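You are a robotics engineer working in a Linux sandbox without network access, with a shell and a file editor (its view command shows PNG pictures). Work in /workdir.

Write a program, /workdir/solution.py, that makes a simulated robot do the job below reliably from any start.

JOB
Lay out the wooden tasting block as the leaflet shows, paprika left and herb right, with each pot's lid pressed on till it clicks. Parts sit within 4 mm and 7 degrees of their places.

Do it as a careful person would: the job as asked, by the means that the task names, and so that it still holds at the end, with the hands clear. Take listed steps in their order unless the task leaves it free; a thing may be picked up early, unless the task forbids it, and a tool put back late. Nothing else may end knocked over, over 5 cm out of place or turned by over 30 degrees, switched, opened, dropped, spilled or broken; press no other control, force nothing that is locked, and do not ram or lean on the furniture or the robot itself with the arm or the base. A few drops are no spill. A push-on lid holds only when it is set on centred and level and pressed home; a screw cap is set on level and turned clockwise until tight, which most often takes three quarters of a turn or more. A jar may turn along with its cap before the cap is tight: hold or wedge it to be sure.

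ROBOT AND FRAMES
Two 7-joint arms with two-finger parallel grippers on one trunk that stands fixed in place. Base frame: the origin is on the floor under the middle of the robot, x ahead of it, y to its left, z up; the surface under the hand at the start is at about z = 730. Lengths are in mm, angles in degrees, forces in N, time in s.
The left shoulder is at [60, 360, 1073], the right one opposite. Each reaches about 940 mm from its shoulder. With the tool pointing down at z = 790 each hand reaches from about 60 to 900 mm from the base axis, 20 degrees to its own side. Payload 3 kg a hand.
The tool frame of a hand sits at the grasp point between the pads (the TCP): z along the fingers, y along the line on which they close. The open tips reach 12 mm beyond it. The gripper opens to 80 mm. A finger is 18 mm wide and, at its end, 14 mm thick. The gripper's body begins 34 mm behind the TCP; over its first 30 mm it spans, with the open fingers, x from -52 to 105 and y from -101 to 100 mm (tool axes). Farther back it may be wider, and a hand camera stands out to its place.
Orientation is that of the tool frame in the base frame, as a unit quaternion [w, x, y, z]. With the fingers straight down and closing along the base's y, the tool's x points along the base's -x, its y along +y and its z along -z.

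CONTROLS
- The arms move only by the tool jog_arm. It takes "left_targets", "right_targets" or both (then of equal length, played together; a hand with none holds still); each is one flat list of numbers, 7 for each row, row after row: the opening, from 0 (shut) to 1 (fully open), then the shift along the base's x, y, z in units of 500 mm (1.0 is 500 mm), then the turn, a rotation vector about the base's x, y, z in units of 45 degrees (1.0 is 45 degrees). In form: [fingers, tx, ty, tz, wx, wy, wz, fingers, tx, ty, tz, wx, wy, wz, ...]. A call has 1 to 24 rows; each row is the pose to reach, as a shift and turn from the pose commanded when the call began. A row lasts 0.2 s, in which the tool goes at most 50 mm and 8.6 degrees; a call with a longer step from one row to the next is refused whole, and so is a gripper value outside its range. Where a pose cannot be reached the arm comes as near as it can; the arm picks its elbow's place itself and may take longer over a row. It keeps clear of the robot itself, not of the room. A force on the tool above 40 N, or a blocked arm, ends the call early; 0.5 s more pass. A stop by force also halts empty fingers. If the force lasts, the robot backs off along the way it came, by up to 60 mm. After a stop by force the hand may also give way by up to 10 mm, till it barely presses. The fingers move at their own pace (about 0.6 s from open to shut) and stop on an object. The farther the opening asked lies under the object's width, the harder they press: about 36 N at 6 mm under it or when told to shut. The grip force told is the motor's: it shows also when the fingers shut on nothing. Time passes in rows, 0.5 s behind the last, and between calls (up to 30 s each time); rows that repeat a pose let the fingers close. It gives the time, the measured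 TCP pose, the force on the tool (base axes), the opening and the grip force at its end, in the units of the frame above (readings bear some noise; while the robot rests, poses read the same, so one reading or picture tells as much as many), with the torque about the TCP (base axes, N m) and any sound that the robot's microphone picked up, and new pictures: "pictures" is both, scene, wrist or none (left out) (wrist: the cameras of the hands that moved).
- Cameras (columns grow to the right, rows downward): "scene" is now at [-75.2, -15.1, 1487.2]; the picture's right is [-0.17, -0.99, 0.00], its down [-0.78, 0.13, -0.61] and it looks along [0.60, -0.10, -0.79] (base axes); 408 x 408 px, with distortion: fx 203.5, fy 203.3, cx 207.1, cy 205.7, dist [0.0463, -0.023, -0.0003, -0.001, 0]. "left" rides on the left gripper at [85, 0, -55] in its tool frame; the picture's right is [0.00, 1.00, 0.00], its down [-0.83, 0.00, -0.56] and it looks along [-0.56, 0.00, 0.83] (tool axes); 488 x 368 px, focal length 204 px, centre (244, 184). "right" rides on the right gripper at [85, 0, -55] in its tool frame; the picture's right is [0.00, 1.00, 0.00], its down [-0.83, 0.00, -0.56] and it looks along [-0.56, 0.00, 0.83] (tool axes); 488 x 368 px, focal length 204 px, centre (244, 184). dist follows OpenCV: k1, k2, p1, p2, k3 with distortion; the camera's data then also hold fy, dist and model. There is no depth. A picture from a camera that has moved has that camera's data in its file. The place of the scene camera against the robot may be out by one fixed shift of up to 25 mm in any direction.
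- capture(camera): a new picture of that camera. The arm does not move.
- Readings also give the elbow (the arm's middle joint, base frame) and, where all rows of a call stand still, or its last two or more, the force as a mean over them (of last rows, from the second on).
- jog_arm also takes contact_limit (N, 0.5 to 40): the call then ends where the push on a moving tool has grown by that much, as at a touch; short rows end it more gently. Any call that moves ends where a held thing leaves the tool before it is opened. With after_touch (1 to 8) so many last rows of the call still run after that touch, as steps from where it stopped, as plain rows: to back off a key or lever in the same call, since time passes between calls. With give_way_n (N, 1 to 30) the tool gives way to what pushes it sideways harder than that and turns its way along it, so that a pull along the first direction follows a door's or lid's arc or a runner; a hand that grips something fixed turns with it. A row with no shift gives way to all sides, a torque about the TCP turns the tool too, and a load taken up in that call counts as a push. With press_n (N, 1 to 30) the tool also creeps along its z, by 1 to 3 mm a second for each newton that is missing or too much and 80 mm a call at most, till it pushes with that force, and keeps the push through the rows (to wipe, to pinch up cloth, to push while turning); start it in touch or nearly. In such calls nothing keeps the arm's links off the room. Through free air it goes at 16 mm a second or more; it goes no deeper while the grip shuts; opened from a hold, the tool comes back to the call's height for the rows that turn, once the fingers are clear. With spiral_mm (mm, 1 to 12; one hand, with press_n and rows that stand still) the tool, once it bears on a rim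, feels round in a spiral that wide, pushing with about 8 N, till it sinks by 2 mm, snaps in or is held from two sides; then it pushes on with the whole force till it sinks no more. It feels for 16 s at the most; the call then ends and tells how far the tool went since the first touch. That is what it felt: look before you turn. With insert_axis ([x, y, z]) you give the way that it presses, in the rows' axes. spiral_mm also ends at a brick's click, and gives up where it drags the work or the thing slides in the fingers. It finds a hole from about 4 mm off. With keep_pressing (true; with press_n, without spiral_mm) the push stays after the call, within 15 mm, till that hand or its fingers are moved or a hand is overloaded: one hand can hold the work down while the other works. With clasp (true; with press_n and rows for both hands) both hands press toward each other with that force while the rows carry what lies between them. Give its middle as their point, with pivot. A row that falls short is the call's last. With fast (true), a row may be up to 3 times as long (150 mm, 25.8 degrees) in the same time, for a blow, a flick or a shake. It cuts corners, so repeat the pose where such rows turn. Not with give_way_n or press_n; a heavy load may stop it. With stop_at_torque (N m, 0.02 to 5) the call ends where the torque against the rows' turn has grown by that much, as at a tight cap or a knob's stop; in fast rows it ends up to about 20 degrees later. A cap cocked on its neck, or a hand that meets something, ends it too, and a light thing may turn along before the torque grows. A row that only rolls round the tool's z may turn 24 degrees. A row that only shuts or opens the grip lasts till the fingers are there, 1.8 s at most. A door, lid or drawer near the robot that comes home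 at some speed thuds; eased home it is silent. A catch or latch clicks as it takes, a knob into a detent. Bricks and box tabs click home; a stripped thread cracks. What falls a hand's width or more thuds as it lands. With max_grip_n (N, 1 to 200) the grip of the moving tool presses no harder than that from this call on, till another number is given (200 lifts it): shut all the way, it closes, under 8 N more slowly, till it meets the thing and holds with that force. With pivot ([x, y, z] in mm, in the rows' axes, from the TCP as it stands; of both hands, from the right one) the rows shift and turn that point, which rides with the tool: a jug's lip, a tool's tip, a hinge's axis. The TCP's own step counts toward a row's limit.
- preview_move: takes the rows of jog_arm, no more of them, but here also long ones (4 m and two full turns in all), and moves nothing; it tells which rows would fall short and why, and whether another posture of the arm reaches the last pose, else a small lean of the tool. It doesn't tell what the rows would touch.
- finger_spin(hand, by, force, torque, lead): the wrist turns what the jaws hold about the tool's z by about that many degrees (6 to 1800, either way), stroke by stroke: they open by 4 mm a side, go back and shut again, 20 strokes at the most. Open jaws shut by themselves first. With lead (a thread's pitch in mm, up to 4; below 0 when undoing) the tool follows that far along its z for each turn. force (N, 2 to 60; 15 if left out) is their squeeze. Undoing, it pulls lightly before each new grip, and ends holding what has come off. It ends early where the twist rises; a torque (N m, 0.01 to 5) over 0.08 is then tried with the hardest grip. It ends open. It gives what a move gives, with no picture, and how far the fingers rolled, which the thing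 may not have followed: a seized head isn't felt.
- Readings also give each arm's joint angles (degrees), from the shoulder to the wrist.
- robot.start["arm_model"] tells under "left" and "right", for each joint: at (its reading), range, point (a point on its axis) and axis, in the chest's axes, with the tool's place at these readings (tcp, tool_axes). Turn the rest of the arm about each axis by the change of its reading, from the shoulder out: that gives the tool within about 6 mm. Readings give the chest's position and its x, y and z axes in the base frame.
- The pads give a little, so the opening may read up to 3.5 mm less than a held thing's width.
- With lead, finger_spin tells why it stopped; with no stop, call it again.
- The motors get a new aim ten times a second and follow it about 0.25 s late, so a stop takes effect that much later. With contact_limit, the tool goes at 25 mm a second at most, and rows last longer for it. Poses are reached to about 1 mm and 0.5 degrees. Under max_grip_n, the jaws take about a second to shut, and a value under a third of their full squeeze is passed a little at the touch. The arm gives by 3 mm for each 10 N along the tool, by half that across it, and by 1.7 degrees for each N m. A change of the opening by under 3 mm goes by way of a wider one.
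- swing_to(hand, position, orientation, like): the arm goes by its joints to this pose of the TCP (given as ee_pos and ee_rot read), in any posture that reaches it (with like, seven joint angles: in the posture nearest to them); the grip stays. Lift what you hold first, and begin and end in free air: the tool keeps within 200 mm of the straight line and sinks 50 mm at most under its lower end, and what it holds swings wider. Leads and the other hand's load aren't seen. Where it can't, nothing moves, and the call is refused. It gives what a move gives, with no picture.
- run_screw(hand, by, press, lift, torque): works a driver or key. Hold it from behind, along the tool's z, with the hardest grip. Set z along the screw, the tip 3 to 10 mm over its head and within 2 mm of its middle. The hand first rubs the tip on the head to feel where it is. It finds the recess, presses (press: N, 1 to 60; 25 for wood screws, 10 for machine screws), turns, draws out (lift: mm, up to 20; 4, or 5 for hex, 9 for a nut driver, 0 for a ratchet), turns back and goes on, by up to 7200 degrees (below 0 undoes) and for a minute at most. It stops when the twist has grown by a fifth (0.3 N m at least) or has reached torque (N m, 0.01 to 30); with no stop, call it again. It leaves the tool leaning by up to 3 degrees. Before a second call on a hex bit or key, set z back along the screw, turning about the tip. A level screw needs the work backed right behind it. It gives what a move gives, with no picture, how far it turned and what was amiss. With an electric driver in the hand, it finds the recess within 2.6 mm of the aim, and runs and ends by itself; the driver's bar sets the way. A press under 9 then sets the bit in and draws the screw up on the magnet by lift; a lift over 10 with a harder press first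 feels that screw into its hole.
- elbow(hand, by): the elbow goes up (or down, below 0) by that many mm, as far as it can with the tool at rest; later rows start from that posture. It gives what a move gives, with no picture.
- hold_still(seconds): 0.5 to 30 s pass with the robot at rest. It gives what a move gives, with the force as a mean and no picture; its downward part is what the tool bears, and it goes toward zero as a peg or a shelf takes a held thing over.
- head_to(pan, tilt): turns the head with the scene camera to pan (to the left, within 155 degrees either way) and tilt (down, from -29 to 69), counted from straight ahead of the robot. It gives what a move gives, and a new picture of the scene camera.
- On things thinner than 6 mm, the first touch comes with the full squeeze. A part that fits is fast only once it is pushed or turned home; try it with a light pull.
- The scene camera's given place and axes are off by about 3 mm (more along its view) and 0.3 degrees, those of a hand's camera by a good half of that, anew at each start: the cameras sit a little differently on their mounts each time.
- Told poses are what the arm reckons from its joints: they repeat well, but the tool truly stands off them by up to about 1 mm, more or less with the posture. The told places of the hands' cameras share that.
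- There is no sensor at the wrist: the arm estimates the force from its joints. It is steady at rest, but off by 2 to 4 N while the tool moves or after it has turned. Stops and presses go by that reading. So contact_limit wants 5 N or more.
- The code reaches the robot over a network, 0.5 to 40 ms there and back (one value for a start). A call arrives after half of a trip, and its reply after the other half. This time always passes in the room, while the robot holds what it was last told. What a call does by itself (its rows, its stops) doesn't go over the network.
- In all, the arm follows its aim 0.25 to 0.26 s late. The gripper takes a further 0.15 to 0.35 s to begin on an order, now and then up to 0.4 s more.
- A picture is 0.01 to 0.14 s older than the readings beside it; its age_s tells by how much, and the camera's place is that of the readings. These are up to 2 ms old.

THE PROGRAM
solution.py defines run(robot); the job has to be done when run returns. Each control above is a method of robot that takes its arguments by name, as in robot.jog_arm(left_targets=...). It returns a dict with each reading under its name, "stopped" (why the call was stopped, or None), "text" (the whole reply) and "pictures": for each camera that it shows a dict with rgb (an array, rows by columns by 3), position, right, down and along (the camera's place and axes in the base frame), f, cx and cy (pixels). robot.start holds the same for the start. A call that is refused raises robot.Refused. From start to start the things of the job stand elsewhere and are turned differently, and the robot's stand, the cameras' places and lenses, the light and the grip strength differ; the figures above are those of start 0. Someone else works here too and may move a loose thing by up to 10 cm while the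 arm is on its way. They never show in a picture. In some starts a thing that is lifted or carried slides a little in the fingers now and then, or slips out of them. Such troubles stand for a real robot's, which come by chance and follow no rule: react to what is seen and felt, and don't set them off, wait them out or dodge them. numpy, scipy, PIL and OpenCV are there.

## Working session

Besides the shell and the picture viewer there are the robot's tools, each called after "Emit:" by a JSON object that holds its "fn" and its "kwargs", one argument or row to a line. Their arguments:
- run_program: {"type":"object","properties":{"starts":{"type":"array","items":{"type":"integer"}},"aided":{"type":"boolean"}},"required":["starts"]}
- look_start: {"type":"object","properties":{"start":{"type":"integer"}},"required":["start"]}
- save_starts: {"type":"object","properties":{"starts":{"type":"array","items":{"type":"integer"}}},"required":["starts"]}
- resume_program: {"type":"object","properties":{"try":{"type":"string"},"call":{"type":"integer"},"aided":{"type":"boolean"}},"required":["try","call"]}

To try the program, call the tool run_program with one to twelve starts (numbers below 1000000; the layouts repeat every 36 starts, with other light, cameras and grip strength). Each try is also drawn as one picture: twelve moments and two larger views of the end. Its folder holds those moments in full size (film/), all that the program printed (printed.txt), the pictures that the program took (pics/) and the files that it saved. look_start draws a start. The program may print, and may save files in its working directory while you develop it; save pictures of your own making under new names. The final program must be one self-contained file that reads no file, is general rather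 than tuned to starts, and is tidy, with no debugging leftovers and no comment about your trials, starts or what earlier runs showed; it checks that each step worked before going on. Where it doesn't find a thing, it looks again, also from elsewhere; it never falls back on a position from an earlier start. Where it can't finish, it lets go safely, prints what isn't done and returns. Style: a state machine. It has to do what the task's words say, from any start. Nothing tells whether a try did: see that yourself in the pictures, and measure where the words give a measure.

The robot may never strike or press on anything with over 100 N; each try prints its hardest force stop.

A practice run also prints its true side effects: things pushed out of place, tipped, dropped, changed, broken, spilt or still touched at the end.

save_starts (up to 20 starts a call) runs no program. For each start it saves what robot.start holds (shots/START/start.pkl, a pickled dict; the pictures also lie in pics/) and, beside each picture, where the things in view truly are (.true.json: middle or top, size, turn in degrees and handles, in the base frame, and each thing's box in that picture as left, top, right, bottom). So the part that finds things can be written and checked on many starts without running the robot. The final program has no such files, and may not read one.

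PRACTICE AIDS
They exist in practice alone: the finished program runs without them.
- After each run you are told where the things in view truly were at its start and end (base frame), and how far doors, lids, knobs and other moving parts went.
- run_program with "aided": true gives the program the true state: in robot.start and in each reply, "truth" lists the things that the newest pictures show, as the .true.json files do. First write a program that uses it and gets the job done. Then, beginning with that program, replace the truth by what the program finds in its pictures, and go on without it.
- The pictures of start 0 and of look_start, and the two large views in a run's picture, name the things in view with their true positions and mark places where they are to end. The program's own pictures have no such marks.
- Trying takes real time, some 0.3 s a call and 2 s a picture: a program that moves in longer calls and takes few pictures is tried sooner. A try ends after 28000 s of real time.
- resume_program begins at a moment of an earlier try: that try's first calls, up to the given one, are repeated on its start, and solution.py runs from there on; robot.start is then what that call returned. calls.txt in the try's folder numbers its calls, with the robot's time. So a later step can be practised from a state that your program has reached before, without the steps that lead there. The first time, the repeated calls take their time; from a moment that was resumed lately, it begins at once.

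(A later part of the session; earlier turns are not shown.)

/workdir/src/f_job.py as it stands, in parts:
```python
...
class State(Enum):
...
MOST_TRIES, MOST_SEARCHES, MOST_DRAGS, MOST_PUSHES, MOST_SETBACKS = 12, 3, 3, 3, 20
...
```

```bash
cd /workdir && cat src/f_job.py
```

```text
from c_plan import *


# ---------------------------------------------------------------------------------------------- the job

class State(Enum):
    WAKE = auto()
    SURVEY = auto()
    CALIBRATE = auto()
    TAKE_STOCK = auto()
    CHOOSE = auto()
    SEEK = auto()
    DRAG = auto()
    APPROACH = auto()
    GRASP = auto()
    CHECK_BOWL = auto()
    CARRY = auto()
    INSERT = auto()
    PRESS_LID = auto()
    DIVERT = auto()
    OFFER = auto()
    TAKE_OVER = auto()
    WITHDRAW = auto()
    RELEASE = auto()
    PUSH_HOME = auto()
    SET_DOWN = auto()
    INSPECT = auto()
    SIGHT = auto()
    STRAIGHTEN = auto()
    CENTRE = auto()
    RECOVER = auto()
    FINISH = auto()
    DONE = auto()


# Rounds of views over the whole table: the hand, and its place and yaw.
SURVEYS = [[("left", (620, 140, 1000), 0), ("right", (620, -130, 1000), 0), ("right", (620, -380, 1000), 0)],
           [("left", (580, 230, 980), -25), ("left", (620, 0, 980), 0), ("right", (620, -250, 980), 0),
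            ("right", (580, -470, 980), 25)],
           [("left", (520, 150, 1040), 10), ("left", (660, 60, 960), -30), ("right", (660, -260, 960), 30),
            ("right", (520, -350, 1040), -10)]]
# Offsets at which a part is tried over its opening, one after the other; x counts away from its neighbours.
OFFSETS = [(0, 0), (3.5, 3.5), (0, 0), (1.4, 0), (0, 1.6), (0, -1.6), (-1.4, 0), (2.8, 0), (0, 3.2), (0, -3.2),
           (-2.8, 0), (2, 2), (2, -2), (-2, 2), (-2, -2)]
MOST_TRIES, MOST_SEARCHES, MOST_DRAGS, MOST_PUSHES, MOST_SETBACKS = 12, 3, 3, 3, 20
MOST_LEAN = {"cracker": 4.0, "spoon": 2.5}


class Job:
    """The state machine. Each state is a method that takes one step, checks it and gives the next state."""

    def __init__(self, robot):
        self.body = Body(robot)
        self.arms = list(self.body.arms.values())
        self.scene = Scene()
        self.views, self.places, self.seats, self.leaning = [], [], [], []
        self.transfer = self.partner = self.stuck = None
        self.visits, self.searches, self.drags, self.pushes, self.tries = (Counter() for _ in range(5))

    def run(self):
        state = State.WAKE
        while state is not State.DONE:
            self.visits[state] += 1
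            try:
                state = getattr(self, state.name.lower())()
            except Setback as setback:
                print(f"{state.name}: {setback}")
                state = State.RECOVER if self.visits[State.RECOVER] < MOST_SETBACKS + 5 else State.DONE
        self.report()

    # ------------------------------------------------------------------------------------------ looking

    def use(self, arm):
        """Only one arm is over the table at a time."""
        for other in self.arms:
            if other is not arm and not other.parked:
                other.travel(other.parking)

    def look(self, arm):
        picture = self.body.call("capture", camera=arm.name)["pictures"][arm.name]
        low, high, fingers = gripper_boxes(arm.opening)
        solids = [(arm.pose, a - 1, b + 1) for a, b in zip(low[:fingers + 1], high[:fingers + 1])]
        return View(picture, arm, solids + (self.held.solids if self.held else []))

    def look_from(self, stations):
        views = []
        for arm, pose in stations:
            self.use(arm)
            arm.travel(pose)
            views.append(self.look(arm))
        return views

    def look_around(self, thing, arm=None):
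        """Three views of a thing, from the hand that holds a part, or else from the nearer one."""
        target = thing.middle
        nearer = max(self.arms, key=lambda arm: arm.kinematics.spare_reach(tool_pose(target[:3, 3])) - 60 * arm.parked)
        arm = self.held.carrier if self.held else arm or nearer
        return self.look_from([(arm, pose) for pose in arm.vantages(target)])

    def look_over_table(self, round_number):
        stations = [(self.body.arms[name], tool_pose(position, yaw, -15))
                    for name, position, yaw in SURVEYS[round_number % len(SURVEYS)]]
        return self.look_from([(arm, pose) for arm, pose in stations if not self.held or arm is self.held.carrier])

    # ------------------------------------------------------------------------------------------ what is where

    @property
    def held(self):
        return next((thing for thing in self.scene.things if thing.held), None)

    def occupant(self, place):
        return next((part for part in self.scene.others() if part.kind == place.kind
                     and part.carrier is place.carrier and distance(part.pose, place.pose) < 4), None)

    def is_done(self, place):
        part = self.occupant(place)
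        return part is not None and (part.kind != "lid" or part.clicked)

    def spare_parts(self, place):
        placed = [self.occupant(other) for other in self.places if self.is_done(other)]
        return [part for part in self.scene.others(*placed) if place.takes(part) and self.tries[part] < MOST_TRIES]

    def vacancies(self, part):
        """The empty places that take a part: those of the leaflet, and the holders' seats."""
        return [place for place in self.places + self.seats if place.takes(part) and not self.occupant(place)]

    def missing(self):
        return [thing for thing in self.scene.things if thing.lost and self.searches[thing] < MOST_SEARCHES]

    def jammed(self):
        return [part for part in map(self.occupant, self.places)
                if part and part.jammed and self.pushes[part] < MOST_PUSHES]

    # ------------------------------------------------------------------------------------------ getting ready

    def wake(self):
        for arm in self.arms:
            arm.set_opening(80.0)
            arm.unfold()
            arm.travel(arm.parking)
        return State.SURVEY

    def survey(self):
        if self.visits[State.SURVEY] > 2 * len(SURVEYS):
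            return State.FINISH
        self.views = self.look_over_table(self.visits[State.SURVEY] - 1)
        return State.CALIBRATE if self.scene.find_block(self.views) else State.SURVEY

    def calibrate(self):
        """Find how each hand's camera sits on its mount, from the block's edges seen from three sides.
        The left arm is then made to agree with the right one on where the block is."""
        block = self.scene.block
        for arm in reversed(self.arms):
            views = self.look_around(block, arm)
            found = fit(block.looks, block.pose, views, (), ON_LEVEL + MOUNT_PLAY, reaches=(6, 4, 3, 1.5, 1.5))
            if found.support < 0.6:
                return State.SURVEY
            if arm.name == "right":
                block.set_pose(found.pose)
            bias = shift(*(block.pose - found.pose)[:3, 3])
            arm.correct(bias, found.mount)
            self.views = [view.remounted(found.mount, bias) if view.arm is arm else view for view in self.views]
        return State.TAKE_STOCK

    def take_stock(self):
        if not self.scene.take_stock(self.views):
            return State.SURVEY
        self.places = leaflet_places(self.scene)
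        self.seats = [Place(part.kind, None, part.carrier, part.local) for part in self.scene.things if part.carrier]
        return State.CHOOSE

    # ------------------------------------------------------------------------------------------ one part

    def choose(self):
        """Plan for the leaflet's first place that is still open, with a part that is astray if there is one."""
        if self.missing():
            return State.SEEK
        if self.jammed():
            return State.PUSH_HOME
        for place in self.places:
            ready = place.carrier.carrier is not None if place.kind == "lid" else True
            if ready and not (self.is_done(place) or place.carrier.lost or self.tries[place] >= MOST_TRIES):
                parts = self.spare_parts(place)
                plans = [transfer for part in parts if (transfer := plan(self.scene, self.arms, part, place)).arm]
                if plans:
                    self.transfer = min(plans, key=lambda transfer: (not transfer.part.astray, transfer.cost))
                    self.tries[self.transfer.part] += 2
                    return State.APPROACH
                if parts and self.drags[parts[0]] < MOST_DRAGS:
                    self.stuck = parts[0]
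                    return State.DRAG
        return State.INSPECT

    def hover(self, arm, pose, height, opening=4.0):
        """Bring an empty hand to a height over a pose."""
        self.use(arm)
        arm.set_opening(opening)
        arm.travel(arm.above(pose))
        arm.go(shift(z=height) @ pose, 12)

    def draw_along(self, arm, start, way):
        """Press the fingertips lightly on something, and draw it along some way."""
        self.hover(arm, start, 8)
        arm.touch(start, 6, step=1.0)
        arm.line(shift(*way) @ arm.aim, 1.5, press_n=5)
        arm.go(shift(z=8) @ arm.aim, 2.5)

    def drag(self):
        """A part that cannot be taken is looked at again; a fallen one or a lid is first drawn into the open."""
        part = self.stuck
        hemmed_in = part.astray or part.kind == "lid" and part.carrier is None and self.drags[part]
        stroke = plan_drag(self.scene, self.arms, part) if hemmed_in else None
        self.drags[part] += 1
        part.lost = True
        if stroke:
            arm, start, way = stroke
            self.draw_along(arm, start, way)
            part.set_pose(shift(*way) @ part.pose)
        return State.SEEK

    def seek(self):
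        """Look for a lost thing near where it was, then all over the table, then from close by where it seems to be.
        Near views outweigh far ones, so the second search of the table does without them."""
        thing = self.missing()[0]
        vacancies, searched = self.vacancies(thing), self.searches[thing]
        self.searches[thing] += 1
        earlier = self.views[:3] if searched and thing.kind in THIN + ROUND else []
        self.views = self.look_around(thing)
        if not self.scene.find_again(thing, self.views, vacancies, area_around(thing.pose, 170)):
            far = self.look_over_table(searched)
            self.views = earlier + self.views + far
            self.scene.find_again(thing, far if searched == 1 else self.views, vacancies, TABLE_AREA)
        if thing.astray or thing.lost:
            self.scene.find_again(thing, self.look_around(thing), vacancies, area_around(thing.middle, 70))
        if not thing.lost and self.visits[State.SEEK] <= MOST_SETBACKS:
            self.searches[thing] = 0
        return State.SEEK if self.missing() else State.DIVERT if self.held else State.CHOOSE

    def watch(self, arm, goal, height, things):
        """Come down to a height over a goal, measuring some things on the way; tells whether they kept still."""
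        poses, views = [thing.pose for thing in things], []
        arm.travel(arm.above(goal()))
        for lower in (False, True):
            if lower:
                arm.go(shift(z=height) @ goal(), 15)
            views.append(self.look(arm))
            for thing, pose in zip(things, poses):
                thing.lost = not self.scene.measure(thing, views)
                turned = thing.kind not in ROUND and angle_between(thing.pose, pose) > 3
                if thing.lost or turned or distance(thing.pose, pose) > 6:
                    return False
        return True

    def approach(self):
        arm, part = self.transfer.arm, self.transfer.part
        self.use(arm)
        arm.set_opening(self.transfer.grasp.open_to_take)
        anchors = [] if part.astray else [part.carrier if part.kind in THIN else part]
        return State.GRASP if self.watch(arm, lambda: lifted(self.transfer.take, 30), 15, anchors) else State.CHOOSE

    def close_on(self, transfer):
        """Feel the way to a part and close the fingers on it, gently where they meet its edges."""
        arm, part, grasp = transfer.arm, transfer.part, transfer.grasp
        arm.line(transfer.take, 4 if grasp.plain else 2, contact_limit=8)
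        if distance(arm.pose, transfer.take) > grasp.slack:
            raise Setback(f"the fingers did not get round the {part}")
        arm.ease_off()
        if not grasp.plain:
            transfer.grasp = replace(grasp, pose=inverse(part.pose) @ arm.pose)
        arm.set_opening(0.0, max_grip_n=15 if grasp.width > GRASP_WIDTH[part.kind] else 200)
        if not transfer.holding:
            raise Setback(f"the fingers did not close on the {part}")
        part.put_on(arm, inverse(transfer.grasp.pose))

    def grasp(self):
        """A cracker that was missed in its slot may lean there, so its top is then sought to either side in turn."""
        arm, part, take = self.transfer.arm, self.transfer.part, self.transfer.take
        aside = (0, 5.5, -5.5)[len(part.misses) % 3] if part.kind == "cracker" and not part.astray else 0
        part.lost = True
        arm.go(lifted(take, 30) @ shift(y=aside), 8)
        if aside:
            arm.line(lifted(take, 5) @ shift(y=aside), 4, contact_limit=8)
        self.close_on(self.transfer)
        part.lost = False
        arm.go(lifted(arm.aim, 25), 8)
        arm.rise(arm.TRAVEL_Z)
        if self.transfer.may_face_back:
            return State.CHECK_BOWL
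        return State.CARRY if self.transfer.grasp.plain else State.OFFER

    def check_hold(self):
        if not self.transfer.holding:
            raise Setback(f"the {self.transfer.part} slipped out")

    def rethink(self, change, plain=False):
        """A part that has tumbled may lie in the hand turned otherwise than it seemed: take it to be so."""
        part, grasp = self.transfer.part, self.transfer.grasp
        if part.tumbled:
            self.transfer.grasp = replace(grasp, pose=change @ grasp.pose, plain=plain)
            part.put_on(self.transfer.arm, inverse(self.transfer.grasp.pose))

    def check_bowl(self):
        """Tell which way the spoon in the hand faces, from its bowl's outline before three backgrounds."""
        arm, spoon, match = self.transfer.arm, self.transfer.part, 0.0
        for pose in arm.vantages(self.scene.block.pose):
            arm.travel(pose)
            view = self.look(arm)
            match += bowl_match(view, spoon.pose) - bowl_match(view, spoon.pose @ turn("z", 180))
        if match < 0:
            self.rethink(turn("z", 180), plain=True)
        return State.DIVERT

    def carry(self):
        arm, place = self.transfer.arm, self.transfer.place
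        targets = {"pot": [self.scene.block], "board": []}.get(place.carrier.kind, [place.carrier])
        steady = self.watch(arm, lambda: self.transfer.put, place.depth + 24, targets)
        self.check_hold()
        if not steady:
            return State.SEEK if self.missing() else State.DIVERT
        return State.PRESS_LID if place.carrier.kind == "pot" else State.INSERT

    def insert(self):
        """Lower the part till it bears. It may have slid down in the fingers, so where it bears early, it is
        tried a little to the side as well: it is in when it goes much deeper than it does on the rim.
        A thin part that has tumbled, or still bears early, counts as jammed till its top has been felt."""
        arm, part, place = self.transfer.arm, self.transfer.part, self.transfer.place
        lift, rim, outward = place.depth + 24, 0.0, np.copysign(1, place.local[0, 3])
        for number, (x, y) in enumerate(OFFSETS):
            put = place.pose @ shift(outward * x, y) @ inverse(place.pose) @ self.transfer.put
            arm.go(shift(z=lift) @ put, 6)
            left = arm.touch(put, 8, beyond=1.5 if place.depth else 6.0)
            if left < max(9, rim - 11) or not place.depth:
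                part.jammed = part.kind in THIN and (part.tumbled or left > 2)
                return State.RELEASE
            rim = max(rim, left)
            lift = rim + 5 + (place.depth if number == 0 else 0)
            arm.go(shift(z=lift) @ put, 5)
        self.transfer.failures += 1
        if place.kind == "spoon":
            self.rethink(overturned("spoon"))
        raise Setback(f"the {part} did not go in")

    def press_lid(self):
        """Set the lid on, let it find the rim if it sits high, and press harder and harder till it clicks."""
        arm, put, place, clicks = self.transfer.arm, self.transfer.put, self.transfer.place, self.body.clicks
        arm.go(shift(z=place.depth + 14) @ put, 6)
        left = arm.touch(put, 8)
        if left < -4.5 and self.body.clicks == clicks:
            place.carrier.lost = True
            raise Setback(f"the {place.carrier} is not there")
        if left > 3 and self.body.clicks == clicks:
            arm.jog([arm.aim] * 2, press_n=18, spiral_mm=4, insert_axis=[0, 0, -1])
        for force in (16, 22, 30):
            if self.body.clicks == clicks:
                arm.touch(arm.pose, force, step=1.0)
        if self.body.clicks == clicks:
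            self.transfer.failures += 1
            self.rethink(overturned("lid"))
            raise Setback(f"the {self.transfer.part} did not click")
        self.transfer.part.clicked = True
        return State.RELEASE

    def destinations(self):
        """Where the part in hand may go: to its place, else to a holder's seat."""
        places = [self.transfer.place] + [seat for seat in self.vacancies(self.held) if seat in self.seats]
        return [place for place in places if self.tries[place] < MOST_TRIES and not place.carrier.lost]

    def divert(self):
        """Plan anew with a part in the hand. One that will not go in, held like this, needs a new grasp."""
        self.check_hold()
        self.tries[self.transfer.place] += 1 + self.transfer.failures
        if self.transfer.failures > 1:
            return State.SET_DOWN
        if not self.transfer.grasp.plain:
            return State.OFFER
        transfer = plan_onward([self.transfer], self.destinations(), self.scene.obstacles())
        if transfer is None:
            return State.OFFER if self.held.kind in THIN else State.SET_DOWN
        self.transfer = transfer
        return State.CARRY

    def offer(self):
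        """A part that cannot be put in as it is held is held up for the other hand."""
        arm = self.transfer.arm
        other = next(other for other in self.arms if other is not arm)
        taking = plan_takeover(self.transfer, other, self.destinations(), self.scene.obstacles())
        if taking is None or self.tries[self.transfer.place] >= MOST_TRIES:
            return State.SET_DOWN
        arm.travel(meeting_pose(self.transfer, taking) @ self.transfer.grasp.pose)
        self.check_hold()
        other.set_opening(taking.grasp.open_to_take)
        other.travel(taking.take @ shift(z=-90))
        self.partner = taking
        return State.TAKE_OVER

    def take_over(self):
        self.partner.arm.go(self.partner.take @ shift(z=-35), 10)
        try:
            self.close_on(self.partner)
        except Setback:
            if self.partner.part.kind == "spoon":
                self.rethink(turn("z", 90))
            raise
        self.transfer, self.partner = self.partner, self.transfer
        return State.WITHDRAW

    def withdraw(self):
        """Of the two hands that met, the one that is not to keep the part opens and leaves."""
        leaving, self.partner = self.partner, None
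        leaving.arm.set_opening(leaving.grasp.open_to_take, max_grip_n=200)
        leaving.arm.go(leaving.arm.aim @ shift(z=-90), 10)
        self.use(self.transfer.arm)
        return State.CHECK_BOWL if self.transfer.may_face_back else State.DIVERT

    def release(self):
        arm, part, place = self.transfer.arm, self.transfer.part, self.transfer.place
        arm.set_opening(self.transfer.grasp.open_to_leave)
        part.put_on(*((place.carrier, place.local) if place.depth else (None, place.pose)))
        arm.go(shift(z=45) @ arm.aim, 10)
        views = [self.look(arm)]
        if place.depth:
            self.scene.measure(place.carrier.carrier or place.carrier, views)
        part.lost = not self.scene.confirm(part, views)
        arm.rise(arm.TRAVEL_Z)
        return State.CHOOSE

    def push_home(self):
        """Press on the top of a part that may stand askew in its opening, harder and harder till it is down."""
        part = self.jammed()[0]
        self.pushes[part] += 1
        arm, (top,) = easiest(self.arms, [part.pose], (0, 0, HEIGHT[part.kind] + 12),
                              [yaw + 90 for yaw in FACE_YAWS[part.kind]])
        self.hover(arm, top, 20)
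        part.jammed = all(arm.touch(top, force, step=1.0, beyond=1.5) > 1.5 for force in (6, 10, 15))
        arm.go(shift(z=10) @ arm.aim, 2.5)
        return State.CHOOSE

    def set_down(self):
        """Lay a part that cannot be put in on a free spot, to be found there and picked up anew."""
        arm, part, grasp = self.transfer.arm, self.transfer.part, self.transfer.grasp
        hanging = replace(self.transfer, grasp=grasp if grasp.plain else replace(grasp, pose=tool_pose((0, 0, 13))))
        rest = plan_onward([hanging], resting_places(self.scene, self.arms, part), self.scene.obstacles())
        if rest is None:
            return State.FINISH
        arm.travel(arm.above(rest.put))
        arm.go(shift(z=75) @ rest.put, 10)
        arm.touch(rest.put, 8, step=4)
        arm.set_opening(grasp.open_to_take, max_grip_n=200)
        part.let_go()
        arm.go(shift(z=45) @ arm.aim, 10)
        return State.CHOOSE

    # ------------------------------------------------------------------------------------------ ending

    def recover(self):
        """After a setback: take the hand out of the way, and carry on from what it holds."""
        if not self.places:
            return State.WAKE if self.visits[State.RECOVER] < 4 else State.FINISH
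        if self.partner:
            return State.WITHDRAW
        if self.held and not self.transfer.holding:
            self.held.let_go()
        elif self.transfer and not self.held:
            self.transfer.part.misses.append(self.transfer.take)
        for arm in self.arms:
            if not self.held and arm.asked_opening == 0:
                arm.set_opening(self.transfer.grasp.open_to_take, max_grip_n=200)
            if arm.aim[2, 3] < arm.TRAVEL_Z - 30:
                arm.go(lifted(arm.aim, 30), 10)
            arm.rise(arm.TRAVEL_Z, 10)
        if self.visits[State.RECOVER] > MOST_SETBACKS:
            return State.FINISH
        return State.DIVERT if self.held else State.CHOOSE

    def inspect(self):
        """Look the block over from three sides; whatever is not in its place is sought and put there."""
        if self.visits[State.INSPECT] > 3 + self.visits[State.SIGHT]:
            return State.FINISH
        block = self.scene.block
        self.views = views = self.look_around(block)
        block.lost = not self.scene.measure(block, views)
        parts = [part for part in map(self.occupant, self.places) if part and not block.lost]
        for part in parts:
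            covered = any(other.carrier is part for other in parts)
            part.lost = not (covered or self.scene.confirm(part, views))
        return State.CHOOSE if self.missing() else State.SIGHT

    def sight(self):
        """A jolt may have tipped a cracker or spoon against the side of its opening: look along the slots for them."""
        block, self.leaning = self.scene.block, []
        seated = [part for part in self.scene.others() if part.carrier is block]
        for flavour in FLAVOURS:
            crackers = [part for part in seated if (part.kind, part.flavour) == ("cracker", flavour)]
            arm, poses = easiest(self.arms, [part.pose for part in crackers], (0, 0, 165), (90, -90))
            views = self.look_from([(arm, pose) for pose in poses])
            if views and self.scene.measure(block, views):
                self.views = self.views + views
                self.leaning += [(part, self.scene.cracker_lean(part, views)) for part in crackers]
        self.leaning += [(part, self.scene.spoon_lean(part, self.views)) for part in seated if part.kind == "spoon"]
        self.leaning = [(part, lean) for part, lean in self.leaning if np.linalg.norm(lean) > MOST_LEAN[part.kind]]
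        return self.next_righting() if self.leaning and self.visits[State.SIGHT] < 6 else State.FINISH

    def next_righting(self):
        if not self.leaning:
            return State.INSPECT
        return State.CENTRE if self.leaning[0][0].kind == "spoon" else State.STRAIGHTEN

    def straighten(self):
        """Draw a leaning cracker upright by its top."""
        cracker, lean = self.leaning.pop(0)
        sway = HEIGHT["cracker"] * np.tan(np.radians(lean))
        arm, (top,) = easiest(self.arms, [cracker.pose], (0.8 * sway, 0, HEIGHT["cracker"] + 12), (0, 180))
        self.draw_along(arm, top, -sway * cracker.pose[:3, 0])
        return self.next_righting()

    def centre(self):
        """Bring the fingers up to both sides of a leaning spoon's bowl, so that it comes to stand upright."""
        spoon, (x, y) = self.leaning.pop(0)
        yaws, gap = ((90, 270), 23.0) if abs(x) > abs(y) else ((0, 180), 9.0)
        arm, (pose,) = easiest(self.arms, [spoon.pose], (0, 0, 69), yaws)
        self.hover(arm, pose, 32, gap + 24)
        arm.go(pose, 4, contact_limit=8)
        for opening in (gap + 6, gap, gap + 24):
            arm.set_opening(opening)
        return self.next_righting()

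    def finish(self):
        """Set down what is still in a hand, and take both hands away."""
        part = self.held
        if part:
            arm = part.carrier
            for _ in range(4):
                if arm.line(shift(z=-65) @ arm.aim, 4, contact_limit=8)["stopped"]:
                    break
            arm.set_opening(self.transfer.grasp.open_to_leave)
            part.let_go()
        for arm in self.arms:
            if not arm.parked:
                arm.travel(arm.parking)
        return State.DONE

    def report(self):
        undone = Counter(f"{place.flavour} {place.kind}" for place in self.places if not self.is_done(place))
        undone.update(f"{part} set upright" for part, _ in self.leaning)
        undone.update(f"{part} pushed home" for part in map(self.occupant, self.places) if part and part.jammed)
        if not self.places:
            unseen = ", ".join(str(thing) for thing in self.scene.things if thing.lost) or "a complete set"
            print(f"Not done: nothing was laid out, since this was not found: {unseen}.")
        elif undone:
            print("Not done:", ", ".join(f"{count} x {name}" for name, count in undone.items()))
        else:
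            print("Done: every part is in its place, and both lids clicked.")


def run(robot):
    Job(robot).run()
```

```bash
cd /workdir && PYTHONPATH=tmp python3 - <<'E'
p='src/f_job.py'
s=open(p).read()
s=s.replace("MOST_TRIES, MOST_SEARCHES, MOST_DRAGS, MOST_PUSHES, MOST_SETBACKS = 12, 3, 3, 3, 20","MOST_TRIES, MOST_SEARCHES, MOST_DRAGS, MOST_PUSHES, MOST_SIGHTINGS, MOST_SETBACKS = 12, 3, 3, 3, 8, 20")
s=s.replace("self.leaning and self.visits[State.SIGHT] < 6 else","self.leaning and self.visits[State.SIGHT] < MOST_SIGHTINGS else")
open(p,'w').write(s)
E
sh tmp/mk.sh; awk 'length>120' solution.py; grep -n -i -E "debug|truth|notes|pickle|open\(|start [0-9]|trial|TODO|XXX|print\(" solution.py; cp solution.py tmp/final_v4.py; rm -rf tmp/src_v9; cp -r src tmp/src_v9; head -30 solution.py; tail -5 solution.py
```

```text
2162 solution.py
1673:                print(f"{state.name}: {setback}")
2154:            print(f"Not done: nothing was laid out, since this was not found: {unseen}.")
2156:            print("Not done:", ", ".join(f"{count} x {name}" for name, count in undone.items()))
2158:            print("Done: every part is in its place, and both lids clicked.")
"""Lay out the cracker tasting block as its leaflet shows.

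Lengths are in mm and angles in degrees. A pose is a 4 x 4 matrix. A part's frame has its origin in the
middle of its foot; the frame of the block or of a holder has it in the middle of the top face, with x to
the right and y to the back as the leaflet draws them.
"""
from collections import Counter
from copy import copy
from dataclasses import dataclass, field, replace
from enum import Enum, auto
from itertools import product

import cv2
import numpy as np
from scipy.ndimage import gaussian_filter1d, maximum_filter, maximum_filter1d
from scipy.spatial.transform import Rotation

HANDS = ("left", "right")
FLAVOURS = ("paprika", "herb")
UP = np.array([0, 0, 1.0])

# ---------------------------------------------------------------------------------------------- the set

TABLE_Z, BOARD_Z = 730.0, 740.0
BOARD_SIZE = (720.0, 320.0)
BLOCK_SIZE = (260.0, 150.0, 24.0)
HOLDER_SIZE = (170.0, 75.0, 20.0)
THIN, ROUND = ("cracker", "sign", "spoon"), ("pot", "lid")

# Openings in the block's herb half (the paprika half mirrors it) and in a holder: x, y, width, length.
            print("Done: every part is in its place, and both lids clicked.")


def run(robot):
    Job(robot).run()
```

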